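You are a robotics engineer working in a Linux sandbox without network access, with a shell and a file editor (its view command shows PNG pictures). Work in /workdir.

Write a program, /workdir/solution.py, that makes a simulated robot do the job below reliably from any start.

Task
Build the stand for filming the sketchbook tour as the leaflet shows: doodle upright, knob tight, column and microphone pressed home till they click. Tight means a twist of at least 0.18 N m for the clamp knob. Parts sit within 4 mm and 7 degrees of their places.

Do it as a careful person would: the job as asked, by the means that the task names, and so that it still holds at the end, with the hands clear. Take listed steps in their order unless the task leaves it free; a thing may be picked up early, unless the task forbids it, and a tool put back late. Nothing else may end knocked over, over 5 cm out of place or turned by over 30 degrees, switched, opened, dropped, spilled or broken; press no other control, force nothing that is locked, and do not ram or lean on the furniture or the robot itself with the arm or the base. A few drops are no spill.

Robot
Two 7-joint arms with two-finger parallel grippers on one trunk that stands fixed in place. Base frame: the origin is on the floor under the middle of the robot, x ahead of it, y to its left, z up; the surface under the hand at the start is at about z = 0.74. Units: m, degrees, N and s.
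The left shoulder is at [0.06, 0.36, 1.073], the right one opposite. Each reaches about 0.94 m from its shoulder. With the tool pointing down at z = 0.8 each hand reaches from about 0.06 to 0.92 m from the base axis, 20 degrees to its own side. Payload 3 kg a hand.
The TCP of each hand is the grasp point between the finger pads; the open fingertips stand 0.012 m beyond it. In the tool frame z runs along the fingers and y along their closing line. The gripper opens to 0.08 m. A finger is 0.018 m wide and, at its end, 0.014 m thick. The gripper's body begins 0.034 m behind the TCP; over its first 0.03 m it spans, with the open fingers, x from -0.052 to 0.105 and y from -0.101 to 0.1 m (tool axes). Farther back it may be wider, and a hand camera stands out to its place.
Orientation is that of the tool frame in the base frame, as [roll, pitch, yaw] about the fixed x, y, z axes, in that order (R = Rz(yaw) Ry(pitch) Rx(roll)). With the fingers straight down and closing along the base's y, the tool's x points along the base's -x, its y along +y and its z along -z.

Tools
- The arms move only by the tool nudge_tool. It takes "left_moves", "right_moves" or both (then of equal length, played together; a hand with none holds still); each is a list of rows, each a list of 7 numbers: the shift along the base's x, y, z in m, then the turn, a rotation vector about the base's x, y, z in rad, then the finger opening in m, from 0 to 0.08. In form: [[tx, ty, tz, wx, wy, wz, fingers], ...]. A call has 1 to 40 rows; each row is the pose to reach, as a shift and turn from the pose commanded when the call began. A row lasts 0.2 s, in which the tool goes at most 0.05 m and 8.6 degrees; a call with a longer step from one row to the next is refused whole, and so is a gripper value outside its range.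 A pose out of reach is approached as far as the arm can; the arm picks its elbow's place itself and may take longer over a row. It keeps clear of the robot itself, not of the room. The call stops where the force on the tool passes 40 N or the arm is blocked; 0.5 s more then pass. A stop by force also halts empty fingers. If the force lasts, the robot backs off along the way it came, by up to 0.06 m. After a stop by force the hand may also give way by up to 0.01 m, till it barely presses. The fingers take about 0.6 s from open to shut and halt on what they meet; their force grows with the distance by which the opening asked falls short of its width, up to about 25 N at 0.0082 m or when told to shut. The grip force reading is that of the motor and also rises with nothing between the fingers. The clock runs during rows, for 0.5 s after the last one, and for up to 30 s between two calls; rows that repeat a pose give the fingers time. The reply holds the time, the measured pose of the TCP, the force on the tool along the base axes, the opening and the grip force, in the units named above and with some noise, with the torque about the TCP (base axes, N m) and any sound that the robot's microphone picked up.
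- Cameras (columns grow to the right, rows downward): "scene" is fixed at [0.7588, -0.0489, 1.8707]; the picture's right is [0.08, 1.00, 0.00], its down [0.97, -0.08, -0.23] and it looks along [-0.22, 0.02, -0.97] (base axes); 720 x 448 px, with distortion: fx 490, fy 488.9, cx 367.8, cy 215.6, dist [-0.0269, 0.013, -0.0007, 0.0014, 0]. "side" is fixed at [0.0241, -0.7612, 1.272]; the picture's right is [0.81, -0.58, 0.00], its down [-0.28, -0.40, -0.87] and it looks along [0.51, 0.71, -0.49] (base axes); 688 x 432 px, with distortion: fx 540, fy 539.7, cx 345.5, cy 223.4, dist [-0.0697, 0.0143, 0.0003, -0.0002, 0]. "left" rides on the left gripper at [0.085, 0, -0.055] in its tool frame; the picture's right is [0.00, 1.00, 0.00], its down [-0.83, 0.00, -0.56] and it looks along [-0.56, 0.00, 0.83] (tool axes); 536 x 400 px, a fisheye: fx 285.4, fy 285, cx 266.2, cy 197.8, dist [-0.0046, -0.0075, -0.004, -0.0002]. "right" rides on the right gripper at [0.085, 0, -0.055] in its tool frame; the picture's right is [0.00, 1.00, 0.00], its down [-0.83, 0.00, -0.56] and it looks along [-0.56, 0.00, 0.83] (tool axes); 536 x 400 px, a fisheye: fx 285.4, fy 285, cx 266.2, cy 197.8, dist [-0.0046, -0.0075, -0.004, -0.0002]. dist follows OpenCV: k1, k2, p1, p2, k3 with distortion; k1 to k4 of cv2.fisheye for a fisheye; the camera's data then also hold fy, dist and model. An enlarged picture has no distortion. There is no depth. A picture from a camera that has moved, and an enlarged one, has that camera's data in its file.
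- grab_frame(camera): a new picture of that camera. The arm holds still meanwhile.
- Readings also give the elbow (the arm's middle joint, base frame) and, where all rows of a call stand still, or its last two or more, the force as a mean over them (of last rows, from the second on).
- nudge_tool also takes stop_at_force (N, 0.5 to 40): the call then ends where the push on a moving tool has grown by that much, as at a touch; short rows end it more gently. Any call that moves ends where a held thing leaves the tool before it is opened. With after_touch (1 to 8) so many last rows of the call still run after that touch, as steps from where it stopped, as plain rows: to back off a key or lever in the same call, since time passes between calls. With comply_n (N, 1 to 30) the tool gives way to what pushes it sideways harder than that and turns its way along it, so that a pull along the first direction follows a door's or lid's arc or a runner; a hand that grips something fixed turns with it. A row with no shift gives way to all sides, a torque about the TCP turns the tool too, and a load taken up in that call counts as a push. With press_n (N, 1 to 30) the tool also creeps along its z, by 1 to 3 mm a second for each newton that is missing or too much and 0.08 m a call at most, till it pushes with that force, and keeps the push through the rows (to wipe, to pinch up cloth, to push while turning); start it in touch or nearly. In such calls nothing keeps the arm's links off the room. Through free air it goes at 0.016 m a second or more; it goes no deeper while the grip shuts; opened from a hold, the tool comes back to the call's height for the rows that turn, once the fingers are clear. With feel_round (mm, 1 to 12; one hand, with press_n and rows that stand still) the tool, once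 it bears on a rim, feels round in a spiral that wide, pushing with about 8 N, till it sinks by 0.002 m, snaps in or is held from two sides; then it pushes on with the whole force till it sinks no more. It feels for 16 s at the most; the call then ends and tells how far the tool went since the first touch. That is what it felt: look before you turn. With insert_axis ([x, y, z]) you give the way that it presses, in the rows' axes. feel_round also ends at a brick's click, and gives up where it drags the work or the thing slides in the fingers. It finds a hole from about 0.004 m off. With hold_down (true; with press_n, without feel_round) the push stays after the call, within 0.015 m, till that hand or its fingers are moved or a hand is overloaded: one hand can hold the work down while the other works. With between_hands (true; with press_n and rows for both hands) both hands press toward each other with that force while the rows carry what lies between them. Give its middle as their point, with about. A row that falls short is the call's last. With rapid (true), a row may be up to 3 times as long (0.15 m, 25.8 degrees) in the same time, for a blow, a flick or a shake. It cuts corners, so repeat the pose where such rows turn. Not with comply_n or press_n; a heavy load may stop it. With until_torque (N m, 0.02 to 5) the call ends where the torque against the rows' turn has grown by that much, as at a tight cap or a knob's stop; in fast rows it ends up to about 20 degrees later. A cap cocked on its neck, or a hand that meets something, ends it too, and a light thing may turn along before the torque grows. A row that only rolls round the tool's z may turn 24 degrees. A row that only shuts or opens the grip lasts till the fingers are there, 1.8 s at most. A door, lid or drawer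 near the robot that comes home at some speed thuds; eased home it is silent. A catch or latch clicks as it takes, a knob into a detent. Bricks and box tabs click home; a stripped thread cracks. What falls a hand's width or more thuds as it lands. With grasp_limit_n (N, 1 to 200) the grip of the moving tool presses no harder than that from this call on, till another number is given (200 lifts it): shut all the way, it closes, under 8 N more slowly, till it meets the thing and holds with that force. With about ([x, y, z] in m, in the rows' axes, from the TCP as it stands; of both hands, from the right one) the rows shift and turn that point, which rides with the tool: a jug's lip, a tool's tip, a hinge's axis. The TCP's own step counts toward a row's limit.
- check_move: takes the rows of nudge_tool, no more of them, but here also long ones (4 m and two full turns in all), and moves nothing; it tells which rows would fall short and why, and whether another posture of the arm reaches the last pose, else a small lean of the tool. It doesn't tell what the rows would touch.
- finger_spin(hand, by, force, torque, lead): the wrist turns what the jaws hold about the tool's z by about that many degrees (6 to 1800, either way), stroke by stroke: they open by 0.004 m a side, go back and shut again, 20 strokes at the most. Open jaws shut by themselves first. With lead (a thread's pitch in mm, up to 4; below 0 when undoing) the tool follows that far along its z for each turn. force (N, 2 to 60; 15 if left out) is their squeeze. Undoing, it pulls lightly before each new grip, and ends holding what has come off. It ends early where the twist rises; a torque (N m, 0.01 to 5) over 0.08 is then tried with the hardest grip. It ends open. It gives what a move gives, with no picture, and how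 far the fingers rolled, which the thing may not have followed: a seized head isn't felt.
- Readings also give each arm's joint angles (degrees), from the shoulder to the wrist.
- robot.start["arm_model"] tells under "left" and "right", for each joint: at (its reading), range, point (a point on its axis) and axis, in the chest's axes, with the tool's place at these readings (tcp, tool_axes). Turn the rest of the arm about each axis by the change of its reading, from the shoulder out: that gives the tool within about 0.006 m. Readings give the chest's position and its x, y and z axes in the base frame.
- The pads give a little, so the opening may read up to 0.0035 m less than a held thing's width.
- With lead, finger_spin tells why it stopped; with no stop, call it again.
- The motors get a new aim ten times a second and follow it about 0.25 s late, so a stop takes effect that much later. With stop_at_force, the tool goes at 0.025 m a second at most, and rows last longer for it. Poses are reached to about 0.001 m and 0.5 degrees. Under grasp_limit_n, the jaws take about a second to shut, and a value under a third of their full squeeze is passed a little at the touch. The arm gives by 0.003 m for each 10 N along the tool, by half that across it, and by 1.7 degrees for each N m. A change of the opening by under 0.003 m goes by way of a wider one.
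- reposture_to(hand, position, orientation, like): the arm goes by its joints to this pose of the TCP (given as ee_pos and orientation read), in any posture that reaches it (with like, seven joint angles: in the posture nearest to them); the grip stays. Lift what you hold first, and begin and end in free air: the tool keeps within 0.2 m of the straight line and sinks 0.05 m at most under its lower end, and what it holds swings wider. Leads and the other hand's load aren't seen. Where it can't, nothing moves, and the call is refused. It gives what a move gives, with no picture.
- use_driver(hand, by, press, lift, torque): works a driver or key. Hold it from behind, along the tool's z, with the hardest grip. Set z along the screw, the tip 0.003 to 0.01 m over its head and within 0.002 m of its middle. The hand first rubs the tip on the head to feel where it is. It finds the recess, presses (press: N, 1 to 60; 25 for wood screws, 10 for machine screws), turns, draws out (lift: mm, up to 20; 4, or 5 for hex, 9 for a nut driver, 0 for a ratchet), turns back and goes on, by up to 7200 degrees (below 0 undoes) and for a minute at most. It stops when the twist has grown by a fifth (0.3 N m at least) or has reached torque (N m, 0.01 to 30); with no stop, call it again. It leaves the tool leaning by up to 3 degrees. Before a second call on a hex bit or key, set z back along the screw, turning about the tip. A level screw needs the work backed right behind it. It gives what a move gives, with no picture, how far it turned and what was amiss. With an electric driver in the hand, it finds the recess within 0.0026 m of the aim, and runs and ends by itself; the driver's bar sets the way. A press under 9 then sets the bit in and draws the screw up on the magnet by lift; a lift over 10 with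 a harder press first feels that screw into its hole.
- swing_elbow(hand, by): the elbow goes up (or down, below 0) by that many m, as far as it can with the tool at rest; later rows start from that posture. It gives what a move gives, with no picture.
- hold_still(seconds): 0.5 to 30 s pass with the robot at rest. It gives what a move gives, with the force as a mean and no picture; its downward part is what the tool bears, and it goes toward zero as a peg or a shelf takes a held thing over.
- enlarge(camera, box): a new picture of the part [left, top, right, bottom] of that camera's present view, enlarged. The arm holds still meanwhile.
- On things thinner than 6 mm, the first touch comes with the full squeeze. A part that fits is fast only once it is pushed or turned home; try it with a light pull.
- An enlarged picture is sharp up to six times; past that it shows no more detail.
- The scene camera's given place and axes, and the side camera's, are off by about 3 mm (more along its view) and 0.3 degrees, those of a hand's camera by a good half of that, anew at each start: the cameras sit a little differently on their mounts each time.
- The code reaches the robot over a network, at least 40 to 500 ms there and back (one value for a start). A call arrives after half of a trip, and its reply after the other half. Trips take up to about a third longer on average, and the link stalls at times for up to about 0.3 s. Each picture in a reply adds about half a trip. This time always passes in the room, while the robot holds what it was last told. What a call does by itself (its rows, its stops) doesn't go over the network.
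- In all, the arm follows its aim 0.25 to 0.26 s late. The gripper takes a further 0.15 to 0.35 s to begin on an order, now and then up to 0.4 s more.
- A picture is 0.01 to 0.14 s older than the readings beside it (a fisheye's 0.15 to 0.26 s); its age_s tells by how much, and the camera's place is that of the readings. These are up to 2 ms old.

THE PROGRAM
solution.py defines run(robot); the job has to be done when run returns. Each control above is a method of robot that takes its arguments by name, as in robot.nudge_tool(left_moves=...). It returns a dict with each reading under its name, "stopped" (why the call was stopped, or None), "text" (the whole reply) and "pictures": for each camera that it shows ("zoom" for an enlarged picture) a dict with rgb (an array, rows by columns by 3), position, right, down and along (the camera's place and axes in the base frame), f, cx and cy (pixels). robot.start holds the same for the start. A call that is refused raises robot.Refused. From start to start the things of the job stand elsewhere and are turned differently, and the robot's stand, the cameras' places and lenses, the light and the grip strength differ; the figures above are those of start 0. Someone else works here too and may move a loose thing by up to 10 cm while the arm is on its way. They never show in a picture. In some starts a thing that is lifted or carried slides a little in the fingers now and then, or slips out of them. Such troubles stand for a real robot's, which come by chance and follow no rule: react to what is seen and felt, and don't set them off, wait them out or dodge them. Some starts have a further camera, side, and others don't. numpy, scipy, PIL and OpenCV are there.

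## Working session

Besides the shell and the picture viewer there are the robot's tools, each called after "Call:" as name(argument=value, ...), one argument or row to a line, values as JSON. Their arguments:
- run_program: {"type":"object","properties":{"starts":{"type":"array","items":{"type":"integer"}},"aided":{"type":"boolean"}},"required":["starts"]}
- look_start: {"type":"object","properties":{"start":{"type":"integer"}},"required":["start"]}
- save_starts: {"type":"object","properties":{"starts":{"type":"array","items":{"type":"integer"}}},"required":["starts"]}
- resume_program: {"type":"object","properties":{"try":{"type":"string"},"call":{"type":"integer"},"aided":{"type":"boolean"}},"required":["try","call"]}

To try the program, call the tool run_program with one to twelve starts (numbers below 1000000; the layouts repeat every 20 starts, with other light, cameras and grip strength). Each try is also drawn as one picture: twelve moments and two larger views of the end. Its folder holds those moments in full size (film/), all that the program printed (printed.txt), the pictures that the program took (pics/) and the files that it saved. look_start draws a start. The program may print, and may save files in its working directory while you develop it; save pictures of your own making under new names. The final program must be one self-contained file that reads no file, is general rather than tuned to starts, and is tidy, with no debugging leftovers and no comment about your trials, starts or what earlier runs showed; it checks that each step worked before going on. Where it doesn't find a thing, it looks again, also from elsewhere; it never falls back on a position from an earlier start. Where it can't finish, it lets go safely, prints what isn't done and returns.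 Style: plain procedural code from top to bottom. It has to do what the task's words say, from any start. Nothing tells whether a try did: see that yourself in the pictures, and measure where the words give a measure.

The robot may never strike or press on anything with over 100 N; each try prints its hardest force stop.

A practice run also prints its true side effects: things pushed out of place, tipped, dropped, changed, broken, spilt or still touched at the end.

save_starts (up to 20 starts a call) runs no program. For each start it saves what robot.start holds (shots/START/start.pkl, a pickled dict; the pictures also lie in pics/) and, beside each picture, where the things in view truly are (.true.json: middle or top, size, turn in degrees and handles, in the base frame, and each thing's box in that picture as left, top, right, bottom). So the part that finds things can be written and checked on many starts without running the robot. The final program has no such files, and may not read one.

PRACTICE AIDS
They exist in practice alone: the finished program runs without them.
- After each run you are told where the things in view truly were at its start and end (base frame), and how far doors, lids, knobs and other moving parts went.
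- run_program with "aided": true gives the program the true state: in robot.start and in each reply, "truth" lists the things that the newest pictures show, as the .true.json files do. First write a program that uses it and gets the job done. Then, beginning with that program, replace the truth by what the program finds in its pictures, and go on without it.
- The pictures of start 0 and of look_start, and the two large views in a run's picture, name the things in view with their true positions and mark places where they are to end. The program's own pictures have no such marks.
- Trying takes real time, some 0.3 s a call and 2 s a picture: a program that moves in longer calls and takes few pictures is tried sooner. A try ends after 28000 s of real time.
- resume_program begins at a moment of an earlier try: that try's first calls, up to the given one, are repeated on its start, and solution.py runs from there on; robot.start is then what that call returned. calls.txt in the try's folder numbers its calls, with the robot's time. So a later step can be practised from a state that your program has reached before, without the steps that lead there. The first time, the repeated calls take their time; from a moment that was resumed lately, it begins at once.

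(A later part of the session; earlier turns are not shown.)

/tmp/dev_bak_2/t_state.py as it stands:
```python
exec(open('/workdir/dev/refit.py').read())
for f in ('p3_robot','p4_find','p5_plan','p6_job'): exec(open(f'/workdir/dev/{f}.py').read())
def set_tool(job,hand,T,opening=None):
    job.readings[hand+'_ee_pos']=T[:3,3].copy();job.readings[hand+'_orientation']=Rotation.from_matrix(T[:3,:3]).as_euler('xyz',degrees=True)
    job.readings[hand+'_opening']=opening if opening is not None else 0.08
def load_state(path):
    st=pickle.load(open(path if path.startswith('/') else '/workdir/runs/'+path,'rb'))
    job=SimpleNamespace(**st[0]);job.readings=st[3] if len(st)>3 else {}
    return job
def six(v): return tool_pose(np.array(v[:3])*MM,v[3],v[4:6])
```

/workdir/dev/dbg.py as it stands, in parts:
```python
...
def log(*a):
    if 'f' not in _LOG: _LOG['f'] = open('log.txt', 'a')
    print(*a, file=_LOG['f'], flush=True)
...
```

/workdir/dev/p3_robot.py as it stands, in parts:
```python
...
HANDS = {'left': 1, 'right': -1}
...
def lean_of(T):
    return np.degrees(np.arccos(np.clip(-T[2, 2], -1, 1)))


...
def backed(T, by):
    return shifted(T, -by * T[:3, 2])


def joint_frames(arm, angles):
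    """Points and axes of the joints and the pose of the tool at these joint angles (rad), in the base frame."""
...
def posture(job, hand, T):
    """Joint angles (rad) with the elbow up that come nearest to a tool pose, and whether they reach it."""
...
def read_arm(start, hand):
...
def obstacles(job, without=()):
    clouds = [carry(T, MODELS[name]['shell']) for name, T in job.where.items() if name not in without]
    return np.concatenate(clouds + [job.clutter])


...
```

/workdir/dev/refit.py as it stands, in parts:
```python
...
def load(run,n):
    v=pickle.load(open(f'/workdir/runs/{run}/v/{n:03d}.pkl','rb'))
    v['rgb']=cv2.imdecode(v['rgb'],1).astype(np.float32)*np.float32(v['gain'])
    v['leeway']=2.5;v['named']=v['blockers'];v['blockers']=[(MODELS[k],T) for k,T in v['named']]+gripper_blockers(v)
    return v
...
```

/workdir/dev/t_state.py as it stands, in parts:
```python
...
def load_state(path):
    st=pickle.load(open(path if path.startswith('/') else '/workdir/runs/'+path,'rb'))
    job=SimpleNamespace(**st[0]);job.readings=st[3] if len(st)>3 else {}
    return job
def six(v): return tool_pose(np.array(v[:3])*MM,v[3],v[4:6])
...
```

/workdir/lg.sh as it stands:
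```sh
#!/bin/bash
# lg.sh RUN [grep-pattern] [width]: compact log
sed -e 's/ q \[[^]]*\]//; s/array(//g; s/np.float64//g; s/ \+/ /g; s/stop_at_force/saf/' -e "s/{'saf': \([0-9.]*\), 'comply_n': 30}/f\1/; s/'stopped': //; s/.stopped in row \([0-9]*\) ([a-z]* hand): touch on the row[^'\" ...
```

```bash
cd /workdir; ./lg.sh 019_start46 '.' 260 | sed -n '/===== knob/,$p' | cut -c1-250 | tail -n +12 | head -70
```

```text
 #271 t559.5 r 3 [452.4 -512.5 830.4 29.3 -0.2 -0.1] F [0.5, -0.7, 0.2] o 0.0448 
 #272 t561.9 r 8 f6 [451.4 -512.3 805.6 29.4 -0. 0.4] F [0.1, 0.4, -0.2] o 0.0448 
 #273 t565.5 r 14 f6 [450.8 -511.8 755.6 29.4 0.3 -0.2] F [0.5, 0.6, -0.6] o 0.0448 
fit pick_up knob v [274] x1 score 0.65 moved [0.46 0.14 -0.02] [-0.05 0.16 -0.24] err [-0.5 -0.1 0.8]
 #275 t568.0 r 3 [450.8 -511.8 755.8 29.4 0.2 -0.2] F [0.6, 0.2, -0.2] o 0.0292 
fit measure_grip knob v [276] x1 score 0.46 moved [-0.46 0.12 -0.04] [0.11 0.19 12.97] err [-0.9 -0.5 0.9]
fit pick_up knob v [276] x1 score 0.52 moved [-0.17 0.92 0.01] [-0.85 0.14 1.3] err [-0.8 -0.3 0.8]
 #277 t571.4 r 9 f12 [450.5 -512. 785.5 29.4 0.3 -0.1] F [0.8, -0.1, 1.2] o 0.0292 
 #279 t578.2 r 28 [630.3 -49.9 966.3 73.1 0.6 -0.5] F [0.3, 0.2, -0.6] o 0.0292 
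fit measure_grip knob v [280] x1 score 0.45 moved [-0.15 0.08 -0.2] [0. 0.07 0.] err [-0.6 -0.3 0.6]
fit check_grip knob v [280] x6 score 0.50 moved [-0.02 0.26 -0.74] [0. 0.77 -0.01] err [-0.8 -0.3 1.1]
fit check_grip knob v [280] x12 score 0.62 moved [-1. 0.55 -0.1] [-0.3 0.88 -9.37] err [-0.8 0.7 0.5]
 #282 t584.5 r 4 [629.1 -51.4 966.5 63.4 1.2 -0.7] F [-0.3, 0.0, 0.0] o 0.0292 
fit measure_grip knob v [283] x1 score 0.60 moved [0.04 0.44 -0.01] [0. -0.23 0.03] err [-0.2 0.4 0.7]
fit check_grip knob v [283] x6 score 0.61 moved [0.03 0.49 -0.03] [0. -0.5 0.06] err [-0.2 0.4 0.7]
fit check_grip knob v [283] x12 score 0.63 moved [0.53 0.37 -0.34] [0.1 -0.23 1.42] err [-0.3 -0.1 1.]
fit refit_parent column v [284] x1 score 0.34 moved [0.02 0.24 0.01] [-0. 0. 0.] err [-0.1 0.8 0.1]
fit refit_parent column v [284] x1 score 0.44 moved [0.45 0.83 0.01] [-0. 0. 0.01] err [-0.5 1.4 0.1]
 #285 t590.9 r 4 f6 [630.2 -50.2 955.2 63.4 1.2 -0.7] F [-0.1, 1.5, -0.7] o 0.0292 
 over [0.3 0.2 13.8] [0.1 0.1 -0.1]
 #286 t593.0 r 9 f7 [629.8 -50.2 948.4 63.5 1. -0.7] F [-0.7, 0.1, 0.1] o 0.0292 {T7, 'stopped in row 7 (right hand)': "touch on the row's line, as far along as the tool got"}
 over [-0.1 0.2 7.] [-0.1 0.1 0.]
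 #287 t660.3 finge r 0 {'by': 1440, 'force': 20, 'torque': 0.3, 'lead': 1.0} [630.2 -49.1 946.2 253. 0.2 -0.8] F [0.6, 0.3, 0.2] o 0.0454 {'fingers rolled': 1070.0, 'strokes': 7}
 #288 t726.7 finge r 0 {'by': 1440, 'force': 20, 'torque': 0.3, 'lead': 1.0} [630.1 -48.9 943.2 252.8 0.1 -0.6] F [-0.7, 0.3, 0.1] o 0.0457 {'fingers rolled': 900.0, 'strokes': 6}
 #289 t763.2 finge r 0 {'by': 1440, 'force': 20, 'torque': 0.3, 'lead': 1.0} [629.9 -49.8 942.6 48.5 0.3 -1.] F [0.0, 0.3, 0.0] o 0.0453 {'the twist at the wrist rose to the torque asked for', 'fingers rolled': 184.0, 'strokes': 4}
 over [0.5 0.5 1.1] [-0.5 -0.1 -15.]
 #290 t764.8 r 3 [629.9 -49.8 942.6 48.5 0.3 -1.] F [0.4, 0.2, -0.3] o 0.0382 
 #291 t768.0 r 12 f6 [629.1 -49.8 982.4 48.5 0.3 -1.] F [0.1, 0.4, -0.3] o 0.0382 
TRUE base [0.56, -0.05, 0.762] -90.0 colu [-0.3 1. -0.2] -90.0; knob [-0.4 1. 0.2] -109.0
===== microphone at call 291 cpu 117
plan microphone ('right', 'stand', 'cost 0.6', 'tcp', [0. , -0. , 32.2]), 'pick', [60., -0., -1.]), 'place', [75., 0., 0.]), 'fall', (0.0))
 #293 t771.6 r 11 [747.2 -220.5 882.7 59.9 0.1 -0.5] F [-0.3, 0.7, 0.3] o 0.08 
fit recognise microphone v [294] x4 score 0.87 moved [-0.54 -0.53 0.68] [-0.06 -0.02 0.96] err [-1. 0.2 0.8]
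fit refresh_neighbours right board v [294] x1 score 0.62 moved [-0.66 -1.09 0.] [0. 0. 0.05] err
plan microphone ('right', 'stand', 'cost 0.6', 'tcp', [0. , -0. , 32.2]), 'pick', [61., -0., -0.]), 'place', [75., 0., 0.]), 'fall', (0.0))
 #296 t774.6 r 5 [675.1 -183.5 847.8 60.8 -0.2 -0.1] F [-0.1, -1.0, -0.2] o 0.0346 
fit recognise microphone v [294, 297] x4 score 0.87 moved [0.01 -0.08 0.32] [-0.05 -0.03 0.57] err [-1. 0.2 1.1]
plan microphone ('right', 'stand', 'cost 0.6', 'tcp', [0. , -0. , 32.2]), 'pick', [62., -0., -0.]), 'place', [75., 0., 0.]), 'fall', (0.0))
 #298 t777.0 r 3 [675.2 -183.5 847.9 60.8 -0.1 -0.] F [0.0, 1.0, 0.3] o 0.0346 
 #299 t779.5 r 8 f6 [675.6 -181.7 824. 61.8 -0.1 -0.] F [-0.2, 0.2, 0.9] o 0.0346 
 #300 t780.7 r 2 f6 [676.5 -182. 823.2 61.8 -0.1 -0.] F [-1.0, 0.4, 0.1] o 0.0346 
 #301 t784.1 r 14 f6 [681.1 -179.5 789. 61. 0.5 -1.1] F [0.8, -0.9, -0.3] o 0.0346 {'stopped in row 13 (right hand): the arm was blocked (forearm on something outside); the commanded pose is now the measured one', 'hardest press of base, trunk or arm
SETBACK the fingers met something on their way to the microphone
 #302 t788.3 r 17 f8 [680. -180.4 848. 61.1 0.4 -1.] F [-0.4, 0.3, 1.2] o 0.0346 {'hardest press of base, trunk or arm so far': '45 N', 'stops so far': 1}
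 #304 t793.4 r 19 [268.7 -618.7 1099.3 -30. 0.1 -0.] F [-0.4, -0.4, -0.6] o 0.0346 {'hardest press of base, trunk or arm so far': '45 N', 'stops so far': 1}
fit take_stock microphone v [None] x1 score 0.78 moved [0.2 0.67 -0.1] [-0.1 -0.48 -0.02] err [-0.8 0.8 1.]
fit take_stock camera v [None] x1 score 0.76 moved [-0.43 1.46 -0.4] [-0.52 -0.76 0.21] err [-0.8 1.7 -1.1]
 #315 t803.5 r 18 [669.3 -190.2 847.3 49.8 -0.1 -0.] F [0.1, 0.0, 0.6] o 0.0799 {'hardest press of base, trunk or arm so far': '45 N', 'stops so far': 1}
 #318 t809.9 r 23 [635.4 -130.5 930. -49.8 0.3 -0.] F [0.6, 0.3, 0.5] o 0.0799 {'hardest press of base, trunk or arm so far': '45 N', 'stops so far': 1}
fit recognise microphone v [316, 319] x4 score 0.85 moved [0.74 0.66 -1.2] [-0.03 0.09 -2.93] err [-0.2 0.8 -0.1]
plan microphone ('right', 'stand', 'cost 0.6', 'tcp', [0. , -0. , 32.2]), 'pick', [44., -0., 0.]), 'place', [75., 0., 0.]), 'fall', (0.0))
 #321 t815.8 r 18 [731.6 -238.2 881.8 43.7 -0.1 -0.1] F [-0.1, 0.2, -0.2] o 0.0799 {'hardest press of base, trunk or arm so far': '45 N', 'stops so far': 1}
fit recognise microphone v [322] x4 score 0.87 moved [-0.73 -0.13 0.48] [-0.07 0.01 0.08] err [-1. 0.7 0.4]
fit refresh_neighbours right board v [322] x1 score 0.66 moved [-0.14 0.47 0.] [0. 0. -0.07] err
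plan microphone ('right', 'stand', 'cost 0.6', 'tcp', [0. , -0. , 32.2]), 'pick', [44., -0., 0.]), 'place', [75., 0., 0.]), 'fall', (0.0))
 #324 t819.0 r 5 [675.4 -181.3 849. 43.7 0.1 0.2] F [-0.1, 0.4, 0.2] o 0.0345 {'hardest press of base, trunk or arm so far': '45 N', 'stops so far': 1}
fit recognise microphone v [322, 325] x4 score 0.83 moved [-0.05 -0.34 0.39] [-0.03 0.01 -2.75] err [-1. 0.3 0.7]
plan microphone ('right', 'stand', 'cost 0.6', 'tcp', [0. , -0. , 32.2]), 'pick', [41., -0., 0.]), 'place', [75., 0., 0.]), 'fall', (0.0))
 #326 t821.4 r 3 [675.5 -181.3 849.1 43.7 0.1 0.2] F [-0.1, -0.5, -0.3] o 0.0345 {'hardest press of base, trunk or arm so far': '45 N', 'stops so far': 1}
 #327 t823.9 r 8 f6 [675.8 -181.6 823.5 41.2 0. 0.] F [0.8, 0.2, 0.2] o 0.0345 {'hardest press of base, trunk or arm so far': '45 N', 'stops so far': 1}
 #328 t827.2 r 14 f6 [680.7 -179.6 788.5 40.5 0.7 -1.] F [0.4, 0.3, 1.8] o 0.0345 {'stopped in row 13 (right hand): the arm was blocked (forearm on something outside); the commanded pose is now the measured one', 'hardest press of base, trunk or arm 
SETBACK the fingers met something on their way to the microphone
 #329 t831.5 r 17 f8 [678.8 -180.4 847.3 40.5 0.6 -0.9] F [0.5, 0.4, -1.0] o 0.0345 {'hardest press of base, trunk or arm so far': '45 N', 'stops so far': 2}
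 #331 t836.5 r 19 [271.3 -619.2 1100. -30.1 0.1 0.3] F [0.1, -0.4, 0.1] o 0.0345 {'hardest press of base, trunk or arm so far': '45 N', 'stops so far': 2}
fit take_stock microphone v [None] x1 score 0.77 moved [0.35 0.49 -0.07] [-0.12 -0.48 0.02] err [-0.7 0.8 0.7]
fit take_stock camera v [None] x1 score 0.77 moved [-0.41 1.46 -0.41] [-0.51 -0.79 0.17] err [-0.8 1.7 -1.1]
 #342 t846.8 r 18 [668.8 -190.4 846.6 50.2 0. 0.] F [0.1, -0.2, -0.3] o 0.0796 {'hardest press of base, trunk or arm so far': '45 N', 'stops so far': 2}
 #345 t853.2 r 23 [632.4 -130.5 930.3 -50. 0.1 -0.2] F [0.2, -0.3, -0.1] o 0.0796 {'hardest press of base, trunk or arm so far': '45 N', 'stops so far': 2}
fit recognise microphone v [343, 346] x4 score 0.87 moved [0.58 0.47 -0.8] [0. 0.03 -9.79] err [-0.4 0.8 -0.1]
plan microphone ('right', 'stand', 'cost 0.6', 'tcp', [0. , -0. , 32.2]), 'pick', [46., 0., 0.]), 'place', [75., 0., 0.]), 'fall', (0.0))
```

```bash
cd /workdir; ./lg.sh 019_start48 '.' 230 | sed -n '/===== knob/,$p' | cut -c1-230 | head -90
```

```text
===== knob at call 300 cpu 111
plan knob None
plan knob ('right', 'ASIDE', 'cost 8.9', 'tcp', [-5. , 4.2, 17.6]), 'pick', [-80., 45., 8.]), 'place', [140., -29., -34.]), 'fall', (0.0))
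plan knob ('right', 'stand', 'cost 0.5', 'tcp', [0. , 0. , 14.7]), 'pick', [60., 0., -0.]), 'place', [60., 0., 0.]), 'fall', (0.0))
 #302 t613.7 l 23 [330.4 487.6 1067.7 -19. -0.4 -0.4] F [0.1, -0.3, -0.3] o 0.0281 
 #303 t616.2 l 9 [271.9 620.7 1100.9 29.9 -0.1 0.3] F [0.4, 1.3, -0.1] o 0.0281 
 #305 t621.0 r 18 [746.5 -265.5 878.1 -79.6 44.7 7.9] F [0.5, -0.2, -0.4] o 0.0799 
fit recognise knob v [306] x4 score 0.74 moved [0.11 0.16 0.96] [-0.01 -0.01 0.05] err [-0. 0.2 1.2]
fit recognise knob v [306] x4 score 0.73 moved [0.09 0.17 1.07] [-0.02 -0.01 -0.55] err [-0. 0.2 1.4]
plan knob ('right', 'ASIDE', 'cost 8.8', 'tcp', [-3.5, 3. , 15.6]), 'pick', [-80., 44., 8.]), 'place', [140., -29., -34.]), 'fall', (0.0))
 #308 t624.2 r 4 [751.8 -275.8 809.1 -79.6 44.4 8.1] F [0.6, -0.9, 0.6] o 0.0449 
fit recognise knob v [306, 309] x4 score 0.71 moved [-0.05 -0.08 -0.5] [0.02 -0.03 0.28] err [-0.1 0.2 0.7]
fit recognise knob v [306, 309] x4 score 0.78 moved [-0.13 0.63 0.03] [6.73 0.49 -1.5] err [-0.1 0.9 1.3]
plan knob ('right', 'ASIDE', 'cost 8.9', 'tcp', [0.6, 3.2, 16.6]), 'pick', [-102., 36., -6.]), 'place', [80., -30., 5.]), 'fall', (0.0))
 #311 t628.9 r 7 [734.5 -266.5 819.1 -102. 36.1 -5.6] F [0.4, 0.5, -0.1] o 0.0449 
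fit recognise knob v [306, 309, 312] x4 score 0.73 moved [0.11 -0.68 -0.29] [0.01 -0.02 2.25] err [-0. 0.2 1.]
fit recognise knob v [306, 309, 312] x4 score 0.77 moved [0.03 0.06 0.05] [-0.18 0.14 0.95] err [-0.1 0.9 1.3]
plan knob ('right', 'ASIDE', 'cost 8.5', 'tcp', [-3.5, 3. , 15.6]), 'pick', [-119., 39., -22.]), 'place', [140., -29., -34.]), 'fall', (0.0))
 #314 t634.1 r 7 [712.9 -269.5 809.5 -118.9 39.2 -21.9] F [-0.4, -0.5, -0.4] o 0.0449 
plan knob None
plan knob ('right', 'ASIDE', 'cost 4.9', 'tcp', [-2.3, -4. , 19.1]), 'pick', [81., 30., -5.]), 'place', [60., 26., -15.]), 'fall', (0.0))
plan knob ('right', 'stand', 'cost 0.5', 'tcp', [0. , 0. , 14.7]), 'pick', [60., 0., -0.]), 'place', [60., 0., 0.]), 'fall', (0.0))
 #317 t642.8 r 28 [663.1 -267.1 855.2 49.2 31.2 -7.3] F [-0.7, -0.1, 0.1] o 0.0798 
 #318 t645.0 r 7 [651.5 -266.2 854.5 80.6 29.5 -4.9] F [-0.8, 0.0, -0.1] o 0.0798 
fit recognise knob v [319] x4 score 0.60 moved [-0.24 -0.59 -1.46] [0.05 -0.03 -0.67] err [-0.3 -0.4 -0.5]
fit recognise knob v [319] x4 score 0.60 moved [-0.23 -0.58 -1.47] [0.05 -0.03 -0.68] err [-0.3 -0.4 -0.5]
plan knob None
 #321 t649.2 r 10 [698.2 -271.9 918.9 50. 0.1 0.] F [0.6, -0.2, 0.5] o 0.0798 
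 #324 t652.6 r 10 [752.8 -284.9 917.8 100.2 0.1 0.2] F [0.2, -0.8, 0.6] o 0.0798 
fit recognise knob v [322, 325] x4 score 0.69 moved [-0.44 0.42 0.21] [-0.04 -0.01 1.13] err [-0.7 0. -0.3]
fit recognise knob v [322, 325] x4 score 0.69 moved [-0.4 0.38 0.26] [-0.08 -0.52 0.99] err [-0.7 -0. -0.2]
plan knob None
plan knob ('right', 'ASIDE', 'cost 8.5', 'tcp', [-0.6, 3.2, 16.6]), 'pick', [-118., 26., -14.]), 'place', [100., -30., -5.]), 'fall', (0.0))
plan knob ('right', 'stand', 'cost 0.5', 'tcp', [0. , 0. , 14.7]), 'pick', [60., 0., -0.]), 'place', [60., 0., 0.]), 'fall', (0.0))
 #327 t662.9 r 28 [705.1 -302.6 917.9 -62.7 19.7 -10.4] F [0.4, 0.0, -0.2] o 0.0798 
 #328 t666.5 r 14 [781.6 -309.6 849.7 -118.1 26.2 -14.1] F [-0.6, -0.2, -1.0] o 0.0798 
fit recognise knob v [329] x4 score 0.64 moved [0.43 0.54 0.83] [-0. -0.02 -1.43] err [-0.3 0.6 0.6]
fit recognise knob v [329] x4 score 0.64 moved [0.43 0.54 0.84] [0. -0.02 -1.42] err [-0.3 0.6 0.6]
plan knob ('right', 'ASIDE', 'cost 8.6', 'tcp', [-3.5, 3. , 15.6]), 'pick', [-120., 39., -22.]), 'place', [140., -29., -34.]), 'fall', (0.0))
 #331 t670.1 r 5 [713.2 -268.1 810.6 -120.1 38.7 -22.7] F [-0.3, 0.0, 0.1] o 0.0448 
fit recognise knob v [329, 332] x4 score 0.66 moved [0.22 -0.42 0.78] [0.01 -0.02 0.16] err [-0.1 0.1 1.3]
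fit recognise knob v [329, 332] x4 score 0.66 moved [0.24 -0.28 0.66] [0.71 -0.3 0.01] err [-0. 0.3 1.2]
plan knob ('right', 'ASIDE', 'cost 8.5', 'tcp', [-3.5, 3. , 15.6]), 'pick', [-120., 39., -22.]), 'place', [140., -29., -34.]), 'fall', (0.0))
 #333 t674.3 r 3 [713.2 -268.1 810.5 -120.1 38.7 -22.7] F [0.2, -0.3, -0.4] o 0.0448 
 #334 t676.5 r 7 f6 [720.6 -254.3 792.4 -119.7 39.3 -22.1] F [0.3, -0.4, -0.4] o 0.0448 
 #335 t680.0 r 14 f6 [739. -224.5 756.5 -119.7 39.3 -22.1] F [-0.4, 0.3, -0.7] o 0.0448 
fit pick_up knob v [336] x1 score 0.78 moved [-0.14 -0.44 0.34] [-0.01 0.04 0.26] err [-0.2 -0.3 1.7]
 #337 t682.3 r 3 [738.6 -224.1 756.2 -119.6 39. -22.3] F [0.1, 0.3, -0.4] o 0.0312 
fit measure_grip knob v [338] x1 score 0.77 moved [-0.28 -0.11 -0.02] [-0. 0.02 -0.01] err [-0.2 -0. 1.2]
 #339 t685.3 r 9 f12 [738.9 -224.1 786.4 -119.6 39. -22.3] F [0.1, 0.4, 0.0] o 0.0312 
 #341 t694.0 r 32 [556. -264.6 852.5 33.9 -1.1 -29.] F [-0.2, -0.9, -0.1] o 0.0312 
 #342 t699.4 r 23 [477.1 -196.7 809.4 139.9 -28.4 -34.5] F [0.1, 0.1, 0.2] o 0.0312 
fit measure_grip knob v [343] x1 score 0.66 moved [-0.14 0.61 -0.2] [0.03 0.2 0.01] err [0.2 -0.8 1.4]
fit check_grip knob v [343] x6 score 0.71 moved [-1.54 0.57 0.18] [0.04 -8.66 -0.02] err [-0.8 0.1 1.2]
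 #345 t702.5 r 4 [476.9 -197.2 810.7 140.2 -34.8 -40.8] F [0.2, 0.6, 0.1] o 0.0312 
fit measure_grip knob v [346] x1 score 0.73 moved [-0. 0.12 -0.04] [0.01 0.02 0.] err [-1.4 0.8 1.]
fit check_grip knob v [346] x6 score 0.78 moved [1.02 0.21 -1.45] [0.01 9.4 -0.] err [-0.7 0.1 2.5]
 #348 t705.5 r 4 [476.1 -195.8 811.2 139.8 -28.4 -33.8] F [-0.2, -0.3, 0.2] o 0.0312 
fit measure_grip knob v [349] x1 score 0.77 moved [-0.06 -0.25 -0.04] [-0.01 -0.07 -0.01] err [-0.9 -0.8 2.2]
 #350 t708.6 r 9 f4 [477.7 -197.7 780.5 139.8 -28.5 -33.9] F [1.0, 0.4, 0.5] o 0.0312 
 #351 t711.7 r 16 f3 [477.8 -199.3 763.1 139.2 -28.7 -33.9] F [0.1, 0.6, 0.6] o 0.0312 {T12, 'stopped in row 12 (right hand)': "touch on the row's line, as far along as the tool got"}
 #352 t713.6 r 3 [477.4 -199. 762.7 139. -28.7 -33.8] F [-0.3, -0.5, 0.3] o 0.0381 
 #353 t716.8 r 12 f6 [456.8 -179.5 790.6 139.2 -28.7 -33.9] F [-0.2, 0.3, -0.1] o 0.0381 
plan knob ('right', 'stand', 'cost 0.5', 'tcp', [0. , 0. , 14.7]), 'pick', [59., 0., -0.]), 'place', [60., 0., 0.]), 'fall', (0.0))
 check: right hand would fall short: row 11, 12 (row 11: joint 5, 6 at its end (1 is at the shoulder); short by 0.009 m and 8.0 degrees; another posture of the arm reaches the last pose)
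 check: right hand would fall short: row 3, 4, 5, 6, 7, 8, 9, 14, 15, 16, 17 (row 3: joint 6, 7 at its end (1 is at the shoulder); short by 0.01 m and 1.0 degrees; another posture of the arm reaches the last 
 check: right hand would fall short: row 2, 3, 4, 5, 6, 7, 8, 9, 10, 11 (row 2: joint 6, 7 at its end (1 is at the shoulder); short by 0.036 m and 0.0 degrees; another posture of the arm reaches the last pose
 check: right hand would fall short: row 9, 10, 11 (row 9: joint 6, 7 at its end (1 is at the shoulder); short by 0.005 m and 15.0 degrees; another posture of the arm reaches the last pose)
 check: right hand would fall short: row 2, 3, 4, 5, 6, 7, 8, 9, 10, 11, 12, 13 (row 2: joint 6, 7 at its end (1 is at the shoulder); short by 0.014 m and 1.0 degrees; another posture of the arm reaches the l
 check: right hand would fall short: row 4, 5, 6, 7, 8, 9, 10, 11, 12, 13 (row 4: joint 6, 7 at its end (1 is at the shoulder); short by 0.013 m and 1.0 degrees; another posture of the arm reaches the last po
 check: right hand would fall short: row 2, 3, 4, 5, 6, 7, 8, 9, 10, 11, 12, 13, 14, 15 (row 2: joint 6, 7 at its end (1 is at the shoulder); short by 0.04 m and 1.0 degrees; another posture of the arm reache
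 check: right hand would fall short: row 3, 4, 5, 6, 7, 8, 9, 10, 11, 12, 13, 14 (row 3: joint 6, 7 at its end (1 is at the shoulder); short by 0.011 m and 1.0 degrees; another posture of the arm reaches the 
 check: right hand would fall short: row 9, 10, 11, 12, 13, 14, 15 (row 9: joint 6, 7 at its end (1 is at the shoulder); short by 0.002 m and 16.0 degrees; another posture of the arm reaches the last pose)
 check: right hand would fall short: row 2, 3, 4, 5, 6, 7, 8, 9, 10, 11, 12, 13, 14, 15, 16, 17, 18, 19 (row 2: joint 6, 7 at its end (1 is at the shoulder); short by 0.039 m and 1.0 degrees; another posture 
 check: right hand would fall short: row 2, 3, 4, 5, 6, 7, 8, 9, 10, 11, 12, 13, 14, 15, 16 (row 2: joint 6, 7 at its end (1 is at the shoulder); short by 0.012 m and 0.0 degrees; another posture of the arm r
 check: right hand would fall short: row 5, 6, 7, 8, 9, 10, 11, 12, 13, 14, 15, 16 (row 5: joint 6, 7 at its end (1 is at the shoulder); short by 0.025 m and 1.0 degrees; another posture of the arm reaches th
 check: right hand would fall short: row 2, 3, 4, 5, 6, 7, 8, 9, 10, 11, 12, 13, 14, 15, 16, 17, 18, 19 (row 2: joint 6, 7 at its end (1 is at the shoulder); short by 0.02 m and 1.0 degrees; another posture o
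 check: right hand would fall short: row 4, 5, 6, 7, 8, 9, 10, 11, 12, 13, 14, 15, 16, 17, 18 (row 4: joint 6, 7 at its end (1 is at the shoulder); short by 0.02 m and 1.0 degrees; another posture of the arm 
 check: right hand would fall short: row 9, 10, 11, 12, 13, 14, 15 (row 9: joint 6, 7 at its end (1 is at the shoulder); short by 0.002 m and 16.0 degrees; another posture of the arm reaches the last pose)
 check: right hand would fall short: row 2, 3, 4, 5, 6, 7, 8, 9, 10, 11, 12, 13, 14 (row 2: joint 6, 7 at its end (1 is at the shoulder); short by 0.01 m and 1.0 degrees; another posture of the arm reaches th
 #370 t722.9 swing r 0 {'by': 0.4} [456.8 -179.5 790.5 139.2 -28.7 -33.9] F [0.0, -0.1, -0.2] o 0.0381 {'right hand out of reach, approached as far as the arm can': 'row 1'}
 #371 t727.7 r 18 {'saf': 10} [453.6 -201.3 883.5 112.4 -20.3 -24.5] F [0.3, -0.4, 0.1] o 0.0795 {'right hand out of reach, approached as far as the arm can': 'row 6 (row 6: joint 6, 7 at its end (1 is at the shoulder); short by 0
 check: right hand would fall short: row 5, 6, 7, 8 (row 5: joint 6, 7 at its end (1 is at the shoulder); short by 0.003 m and 4.0 degrees; another posture of the arm reaches the last pose)
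 check: right hand would fall short: row 4, 5, 6, 7, 8, 9 (row 4: joint 6, 7 at its end (1 is at the shoulder); short by 0.004 m and 4.0 degrees; another posture of the arm reaches the last pose)
 check: right hand would fall short: row 1, 2, 3, 4, 5, 6, 7, 8, 9, 10, 11, 12, 13, 14 (row 1: joint 6, 7 at its end (1 is at the shoulder); short by 0.008 m and 0.0 degrees; another posture of the arm reache
 check: right hand would fall short: row 10, 11, 12, 13, 14, 15, 16 (row 10: joint 6, 7 at its end (1 is at the shoulder); short by 0.003 m and 4.0 degrees; another posture of the arm reaches the last pose)
 check: right hand would fall short: row 1, 2, 3, 4, 5, 6, 7, 8, 9, 10, 11, 12, 13, 14, 15, 16, 17 (row 1: joint 6, 7 at its end (1 is at the shoulder); short by 0.012 m and 1.0 degrees; another posture of th
 check: right hand would fall short: row 6, 7, 8, 9, 10, 11, 12, 13, 14, 15, 16, 17, 18 (row 6: joint 6, 7 at its end (1 is at the shoulder); short by 0.004 m and 4.0 degrees; another posture of the arm reach
 check: right hand would fall short: row 1, 2, 3, 4, 5, 6, 7, 8, 9, 10, 11, 12 (row 1: joint 6, 7 at its end (1 is at the shoulder); short by 0.011 m and 1.0 degrees; another posture of the arm reaches the la
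 check: right hand would fall short: row 6, 7, 8, 9, 10, 11 (row 6: joint 6, 7 at its end (1 is at the shoulder); short by 0.002 m and 4.0 degrees; another posture of the arm reaches the last pose)
```

```bash
cd /workdir; python3 -c "
import cv2
im=cv2.imread('runs/019_start43/v/015_scene.jpg');print(im.shape);cv2.imwrite('/tmp/a.jpg',cv2.resize(im,None,fx=.55,fy=.55,interpolation=cv2.INTER_AREA))"
```

```text
(1292, 2070, 3)
```

View /tmp/a.jpg

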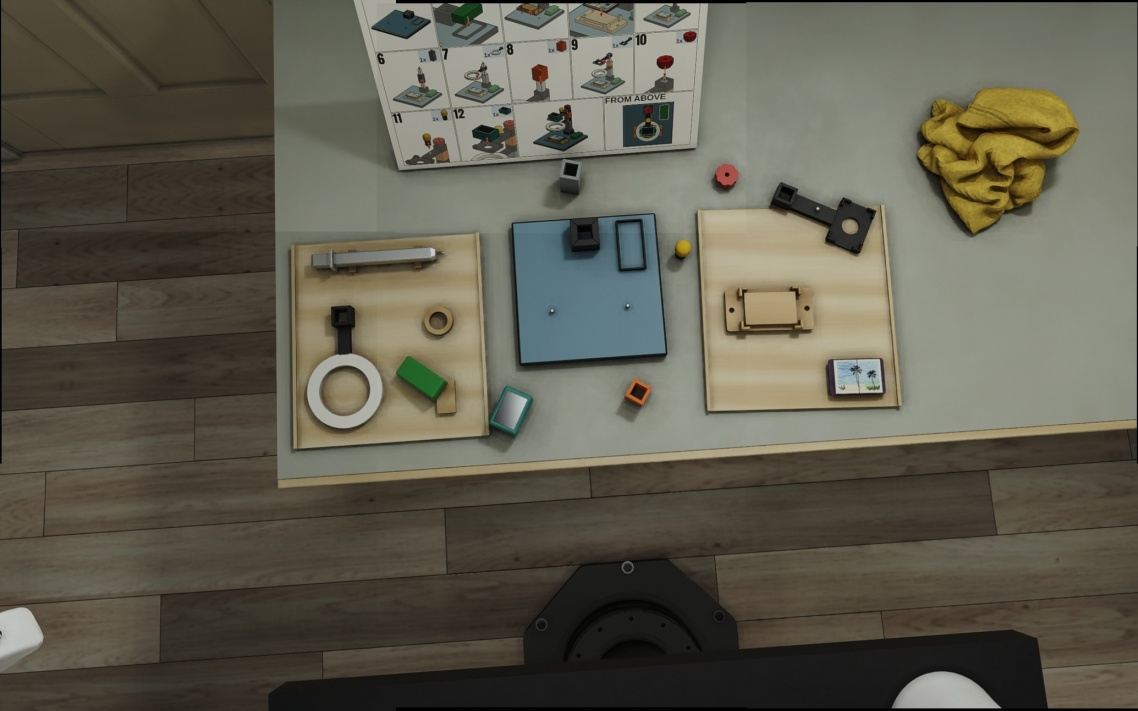

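```bash
cd /workdir; grep -E '^  #(30[5-9]|31[0-9]|32[0-9]|33[0-9]|34[0-9]|35[0-9]|37[0-9]|38[0-9]|39[0-9]) ' runs/019_start48/log.txt | sed -e 's/ \+/ /g; s/{.stop_at[^}]*}//; s/F \[[^]]*\]//' | cut -c1-260 | sed -n '1,40p'; grep -E '^  #(29[6-9]|30[01]) ' runs/019_start46/log.txt | sed -e 's/ \+/ /g; s/{.stop_at[^}]*}//; s/F \[[^]]*\]//' | cut -c1-130; grep -c blocked runs/01[6-9]*/log.txt | grep -v ':0'; python3 - <<'EOF'
import pickle,numpy as np
np.set_printoptions(suppress=True,precision=3,linewidth=200)
s=pickle.load(open('/workdir/shots/0/start.pkl','rb'))
for h in ('left','right'):
    for k,v in s['arm_model'][h].items(): print(h,k,np.array(v).tolist())
EOF
```

```text
 #305 t621.0 nudge r 18 [ 746.5 -265.5 878.1 -79.6 44.7 7.9]  o 0.0799 q [-11 46 11 83 40 68 56] 
 #308 t624.2 nudge r 4 [ 751.8 -275.8 809.1 -79.6 44.4 8.1]  o 0.0449 q [-10 55 10 79 39 66 54] 
 #311 t628.9 nudge r 7 [ 734.5 -266.5 819.1 -102. 36.1 -5.6]  o 0.0449 q [-5 43 8 98 47 44 66] 
 #314 t634.1 nudge r 7 [ 712.9 -269.5 809.5 -118.9 39.2 -21.9]  o 0.0449 q [-14 40 20 109 72 28 54] 
 #317 t642.8 nudge r 28 [ 663.1 -267.1 855.2 49.2 31.2 -7.3]  o 0.0798 q [-27 32 33 119 31 29 -76] 
 #318 t645.0 nudge r 7 [ 651.5 -266.2 854.5 80.6 29.5 -4.9]  o 0.0798 q [ -31 32 37 121 23 29 -100] 
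 #321 t649.2 nudge r 10 [ 698.2 -271.9 918.9 50. 0.1 0. ]  o 0.0798 q [ -2 27 10 105 -6 49 -38] 
 #324 t652.6 nudge r 10 [ 752.8 -284.9 917.8 100.2 0.1 0.2]  o 0.0798 q [ -8 37 18 90 -13 55 -87] 
 #327 t662.9 nudge r 28 [ 705.1 -302.6 917.9 -62.7 19.7 -10.4]  o 0.0798 q [ -1 24 4 113 31 36 41] 
 #328 t666.5 nudge r 14 [ 781.6 -309.6 849.7 -118.1 26.2 -14.1]  o 0.0798 q [ 1 42 0 94 45 38 84] 
 #331 t670.1 nudge r 5 [ 713.2 -268.1 810.6 -120.1 38.7 -22.7]  o 0.0448 q [-12 40 18 109 75 28 53] 
 #333 t674.3 nudge r 3 [ 713.2 -268.1 810.5 -120.1 38.7 -22.7]  o 0.0448 q [-12 40 18 109 75 28 53] 
 #334 t676.5 nudge r 7  [ 720.6 -254.3 792.4 -119.7 39.3 -22.1]  o 0.0448 q [-11 43 18 106 75 27 53] 
 #335 t680.0 nudge r 14  [ 739. -224.5 756.5 -119.7 39.3 -22.1]  o 0.0448 q [-7 51 18 98 75 25 53] 
 #337 t682.3 nudge r 3 [ 738.6 -224.1 756.2 -119.6 39. -22.3]  o 0.0312 q [-7 51 18 98 75 24 53] 
 #339 t685.3 nudge r 9  [ 738.9 -224.1 786.4 -119.6 39. -22.3]  o 0.0312 q [ -7 46 18 101 74 25 56] 
 #341 t694.0 nudge r 32 [ 556. -264.6 852.5 33.9 -1.1 -29. ]  o 0.0312 q [ 50 24 -26 130 124 -5 -131] 
 #342 t699.4 nudge r 23 [ 477.1 -196.7 809.4 139.9 -28.4 -34.5]  o 0.0312 q [ 74 44 -24 128 116 -31 -203] 
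 #345 t702.5 nudge r 4 [ 476.9 -197.2 810.7 140.2 -34.8 -40.8]  o 0.0312 q [ 83 53 -31 125 120 -33 -202] 
 #348 t705.5 nudge r 4 [ 476.1 -195.8 811.2 139.8 -28.4 -33.8]  o 0.0312 q [ 76 45 -27 126 121 -30 -209] 
 #350 t708.6 nudge r 9  [ 477.7 -197.7 780.5 139.8 -28.5 -33.9]  o 0.0312 q [ 76 50 -27 125 120 -27 -204] 
 #351 t711.7 nudge r 16  [ 477.8 -199.3 763.1 139.2 -28.7 -33.9]  o 0.0312 q [ 76 53 -26 124 119 -26 -201] {'stopped': "stopped in row 12 (right hand): touch on the row's line, as far along as the tool got", 'stopped in row 12 (right hand)': "touch on the row'
 #352 t713.6 nudge r 3 [ 477.4 -199. 762.7 139. -28.7 -33.8]  o 0.0381 q [ 76 53 -26 124 119 -26 -201] 
 #353 t716.8 nudge r 12  [ 456.8 -179.5 790.6 139.2 -28.7 -33.9]  o 0.0381 q [ 76 47 -23 126 120 -32 -203] 
 #370 t722.9 swing r 0 {'by': 0.4} [ 456.8 -179.5 790.5 139.2 -28.7 -33.9]  o 0.0381 q [ 76 47 -23 126 120 -32 -203] {'right hand out of reach, approached as far as the arm can': 'row 1'}
 #371 t727.7 nudge r 18  [ 453.6 -201.3 883.5 112.4 -20.3 -24.5]  o 0.0795 q [ 66 24 -23 130 135 -33 -209] {'right hand out of reach, approached as far as the arm can': 'row 6 (row 6: joint 6, 7 at its end (1 is at the shoulder); short by 0.017 m and 5.0 degre
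 #296 t774.6 nudge r 5 [ 675.1 -183.5 847.8 60.8 -0.2 -0.1]  o 0.0346 q [-116 -51 125 104 51 54 -75] 
 #298 t777.0 nudge r 3 [ 675.2 -183.5 847.9 60.8 -0.1 -0. ]  o 0.0346 q [-116 -51 125 104 51 54 -75] 
 #299 t779.5 nudge r 8  [ 675.6 -181.7 824. 61.8 -0.1 -0. ]  o 0.0346 q [-117 -53 127 103 53 53 -76] 
 #300 t780.7 nudge r 2  [ 676.5 -182. 823.2 61.8 -0.1 -0. ]  o 0.0346 q [-118 -53 127 102 53 53 -76] 
 #301 t784.1 nudge r 14  [ 681.1 -179.5 789. 61. 0.5 -1.1]  o 0.0346 q [-120 -57 130 101 57 50 -77] {'stopped': 'stopped in row 13
runs/019_start46/log.txt:4
left at [19.32, -7.57, 5.32, 131.77, 0.84, 55.76, 24.14]
left range [[-164.0, 164.0], [-99.0, 99.0], [-164.0, 164.0], [6.0, 174.0], [-164.0, 164.0], [-33.0, 179.0], [-209.0, 119.0]]
left point [[0.06, 0.36, 0.0], [0.06, 0.36, 0.0], [0.0207, 0.3738, 0.3132], [0.095, 0.3396, 0.3241], [0.4267, 0.1898, 0.1762], [0.4267, 0.1898, 0.1762], [0.507, 0.1539, 0.0692]]
left axis [[0.0, 0.0, -1.0], [0.3308, 0.9437, 0.0], [0.1243, -0.0436, -0.9913], [0.4161, 0.9092, 0.0122], [-0.7546, 0.3378, 0.5626], [0.4086, 0.9127, 0.0], [-0.0001, 0.0, 1.0]]
left slides [False, False, False, False, False, False, False]
left tcp [0.507, 0.1539, -0.0308]
left tool_axes [[-1.0, -0.0004, -0.0001], [-0.0004, 1.0, 0.0], [0.0001, 0.0, -1.0]]
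right at [4.09, -9.5, 4.5, 140.73, 0.99, 48.74, 7.86]
right range [[-164.0, 164.0], [-99.0, 99.0], [-164.0, 164.0], [6.0, 174.0], [-164.0, 164.0], [-33.0, 179.0], [-209.0, 119.0]]
right point [[0.06, -0.36, 0.0], [0.06, -0.36, 0.0], [0.008, -0.3637, 0.3117], [0.0884, -0.3515, 0.3252], [0.4281, -0.303, 0.134], [0.4281, -0.303, 0.134], [0.5152, -0.291, 0.027]]
right axis [[0.0, 0.0, 1.0], [-0.0713, 0.9975, 0.0], [-0.1646, -0.0118, 0.9863], [-0.1483, 0.9889, -0.013], [0.7447, 0.1031, -0.6594], [-0.1371, 0.9906, 0.0], [0.0, 0.0, -1.0]]
right slides [False, False, False, False, False, False, False]
right tcp [0.5152, -0.291, -0.073]
right tool_axes [[-1.0, -0.0004, 0.0], [-0.0004, 1.0, 0.0], [0.0, 0.0, -1.0]]
```

```bash
cd /workdir; cat > /tmp/t3.py <<'EOF'
exec(open('/workdir/dev/t_state.py').read())
s=pickle.load(open('/workdir/shots/0/start.pkl','rb'))
ims=[]
for cam in ('scene','side'):
    p=s['pictures'][cam];im=cv2.resize(p['rgb'][...,::-1].copy(),None,fx=1.4,fy=1.4,interpolation=cv2.INTER_CUBIC)
    R=np.array([p['right'],p['down'],p['along']]);
    def pr(P):
        L=(P-p['position'])@R.T
        return cv2.projectPoints(L,np.zeros(3),np.zeros(3),np.array([[p['f'],0,p['cx']],[0,p['f'],p['cy']],[0,0,1]]),np.array(p['dist']))[0][:,0]*1.4
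    for h in HANDS:
        arm=read_arm(s,h);P,A,T=joint_frames(arm,np.radians(s[h+'_joint angles']))
        for col,pts in (((0,0,255),np.linspace(P[3],P[5],12)),((0,255,0),P[5]+np.linspace(0,.13,14)[:,None]*A[5]),((255,0,0),P[5]-np.linspace(0,.13,14)[:,None]*A[5])):
            for q in pr(pts): cv2.circle(im,(int(q[0]),int(q[1])),2,col,-1)
    ims.append(im[:600,:960])
cv2.imwrite('/tmp/a.jpg',np.vstack(ims))
EOF
OMP_NUM_THREADS=1 python3 /tmp/t3.py
```

```text
(no output)
```

View /tmp/a.jpg

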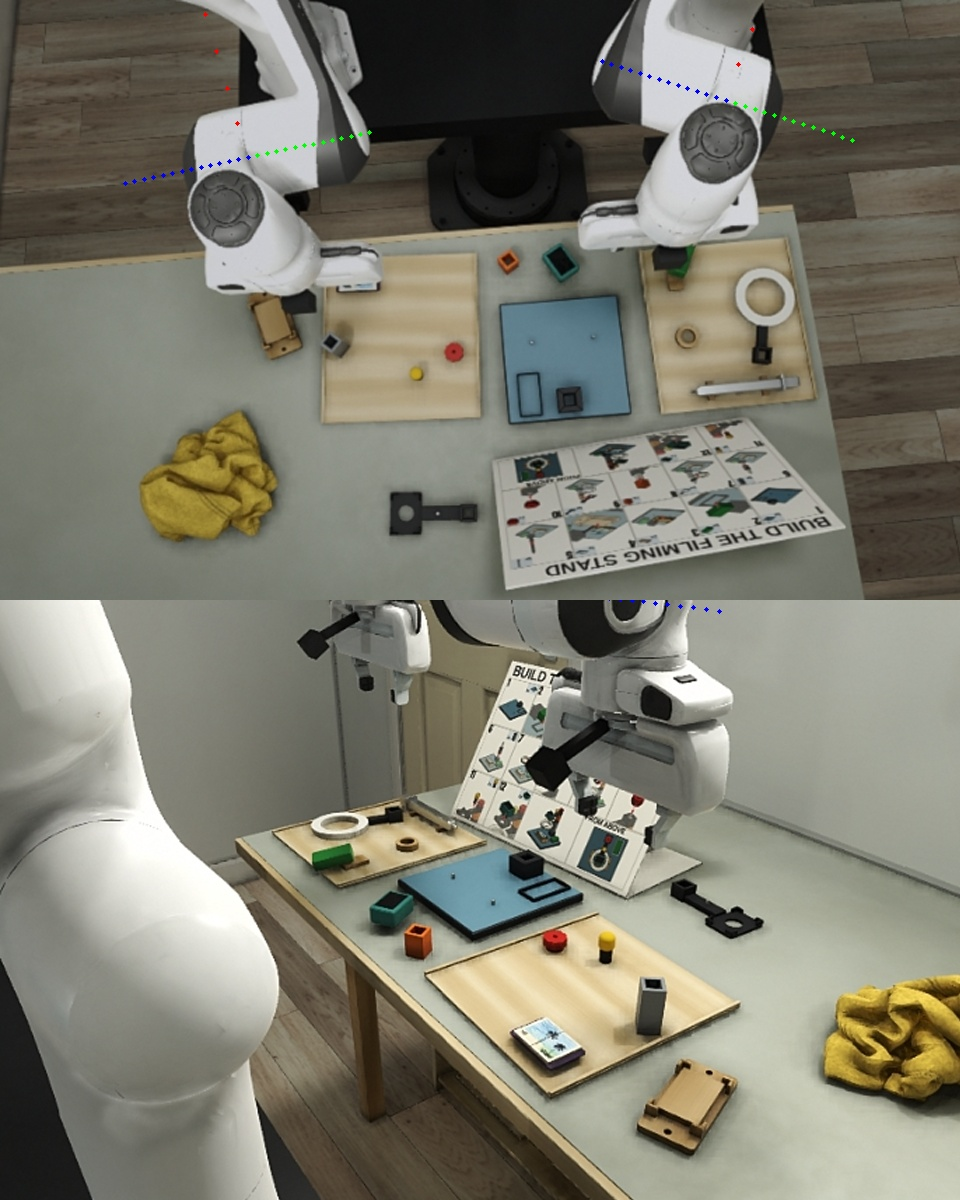

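```bash
cd /workdir; cat > /tmp/t4.py <<'EOF'
exec(open('/workdir/dev/t_state.py').read())
import re
def limb(job,hand,q):
    P,A,T=joint_frames(job.arms[hand],q)
    sp=np.array([(0,0),(0,.04),(0,.08),(.06,.075),(.12,.065),(.18,.04),(.07,0),(.14,0),(.21,0),(.28,0)])
    return np.vstack([P[5]+HANDS[hand]*sp@np.array([A[4],-A[5]]),np.linspace(P[5],backed(T,.207)[:3,3],3)[1:]])
D=[]
for run in sorted(glob.glob('runs/01[789]_*')):
    sts=sorted(glob.glob(run+'/state_*.pkl'),key=lambda f:int(f.split('/')[-1].split('_')[1]))
    if not sts: continue
    ns=[int(f.split('/')[-1].split('_')[1]) for f in sts];cur=None
    for l in open(run+'/log.txt'):
        m=re.match(r'  #(\d+) t\S+ (\w+) ([lr]) \d+ .*?\[([-\d. ]+)\] F .* q \[([-\d ]+)\]',l)
        if not m: continue
        n=int(m[1]);k=np.searchsorted(ns,n)-1
        if k<0 or n>520: continue
        if cur!=k: job=load_state('/workdir/'+sts[k]);cur=k;pts=obstacles(job);pts=pts[pts[:,2]>.8]
        hand='left' if m[3]=='l' else 'right';T=six([float(x) for x in m[4].split()]);q=np.radians([float(x) for x in m[5].split()])
        qp,ok=posture(job,hand,T);a,b=limb(job,hand,q),limb(job,hand,qp);tr=cKDTree(pts)
        D.append((run[5:],n,hand,tr.query(a)[0].min(),tr.query(b)[0].min(),a[:,2].min()-job.table,b[:,2].min()-job.table,np.linalg.norm(a[2]-b[2]),np.degrees(q).round(),np.degrees(qp).round(),lean_of(T),T))
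pickle.dump(D,open('/tmp/D.pkl','wb'))
e=np.array([d[7] for d in D]);print(len(D),np.percentile(e,[50,75,90,95,99])*1e3)
seen=set()
for d in sorted(D,key=lambda d:min(d[3],d[5]))[:400]:
    if (d[0],d[1]//25) in seen or len(seen)>22: continue
    seen.add((d[0],d[1]//25));print(d[0],d[1],d[2][0],(np.array(d[3:8])*1e3).round(),d[8],d[9],round(d[10]))
EOF
OMP_NUM_THREADS=1 python3 /tmp/t4.py
```

```text
4794 [ 16.61  34.57  58.8   77.83 127.45]
017_start30 387 r [ 43.  49. 231. 237.  10.] [ 17.  45.   8.  98.   0.  46. -11.] [ 22.  44.   2.  97.   6.  47. -14.] 10
019_start48 351 r [ 43. 152. 114. 171. 239.] [  76.   53.  -26.  124.  119.  -26. -201.] [ 46.  27. -16. 140. -92.  35. -19.] 44
019_start46 355 r [ 50.  95. 251. 253.  69.] [-118.  -58.  129.  101.   59.   51.  -65.] [ 16.  40.   0. 105.   1.  34. -32.] 1
019_start48 348 r [ 51. 160. 165. 220. 241.] [  76.   45.  -27.  126.  121.  -30. -209.] [ 40.  17. -10. 144. -87.  38. -28.] 44
019_start46 383 r [ 54.  95. 255. 253.  71.] [-116.  -61.  125.  100.   63.   54.  -30.] [ 16.  40.   0. 105.   1.  34.   4.] 1
019_start46 301 r [ 55.  95. 253. 254.  63.] [-120.  -57.  130.  101.   57.   50.  -77.] [ 16.  40.   0. 105.   0.  34. -45.] 1
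019_start46 328 r [ 58.  95. 258. 254.  70.] [-118.  -59.  127.  100.   60.   52.  -58.] [ 16.  40.   0. 105.   0.  34. -25.] 1
017_start28 310 r [ 85.  69. 228. 220.  19.] [-8. 59. 23. 76. -8. 58. 29.] [ 6. 56.  4. 77. 12. 58. 19.] 17
017_start39 371 r [ 87.  99. 240. 243.  30.] [ 24.  40.  20. 112. -24.  32. -78.] [ 44.  37.  -0. 113.  -0.  30. -93.] 0
019_start46 299 r [ 89. 121. 291. 291.  63.] [-117.  -53.  127.  103.   53.   53.  -76.] [ 16.  36.  -0. 106.  -0.  38. -46.] 0
017_start33 346 l [ 96. 107. 245. 245.  23.] [ 24.  49.  16.  92. -18.  42. -35.] [ 38.  48.  -0.  92.  -0.  40. -46.] 0
017_start26 292 r [ 97.  83. 245. 240.  18.] [  6.  42.  10. 104. -12.  34. -38.] [ 16.  42.  -0. 105.   0.  34. -45.] 0
017_start36 301 r [100.  89. 239. 240.  17.] [  7.  42.   9. 105. -11.  34. -32.] [ 16.  41.  -0. 105.  -0.  33. -40.] 0
018_start42 228 r [106. 122. 237. 236.  19.] [ 31.  66. -18.  61.  20.  56.  14.] [20. 64. -0. 62.  0. 54. 22.] 0
019_start45 324 r [116. 125. 234. 240.  32.] [  7.  38.  20. 117. -25.  30. -24.] [ 28.  35.  -0. 118.  -0.  27. -40.] 0
019_start45 326 r [116. 125. 234. 240.  32.] [  7.  38.  20. 117. -25.  30. -24.] [ 28.  35.  -0. 118.  -0.  27. -40.] 0
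019_start50 341 r [119. 135. 229. 223.  68.] [ 15.  26.  24. 141. -60.  18. 102.] [ 56.  23. -10. 146. -17.   8.  71.] 7
018_start35 399 l [121. 122. 236. 238.  16.] [ 19.  22.   6. 146. -10.  13. -10.] [ 27.  21.   0. 146.   0.  13. -18.] 1
018_start35 401 l [121. 123. 236. 239.  16.] [ 19.  22.   6. 146. -10.  13. -10.] [ 27.  21.   0. 146.   0.  13. -17.] 1
019_start45 163 r [123. 122. 250. 257.   9.] [20. 54.  3. 79. -4. 48. 51.] [23. 53. -0. 79. -0. 47. 49.] 0
018_start30 257 r [124. 125. 289. 292.   4.] [  8.  14.  19. 133. -33.  75. -20.] [ 26.  13.   0. 133. -29.  73. -22.] 45
019_start48 314 r [124. 122. 216. 216.   6.] [-14.  40.  20. 109.  72.  28.  54.] [-23.  43.  30. 110.  64.  22.  57.] 45
018_start28 278 r [125. 127. 167. 166.  12.] [-16.  61.  25.  81.  28.  54.  59.] [-8. 59. 14. 80. 39. 58. 54.] 45
```

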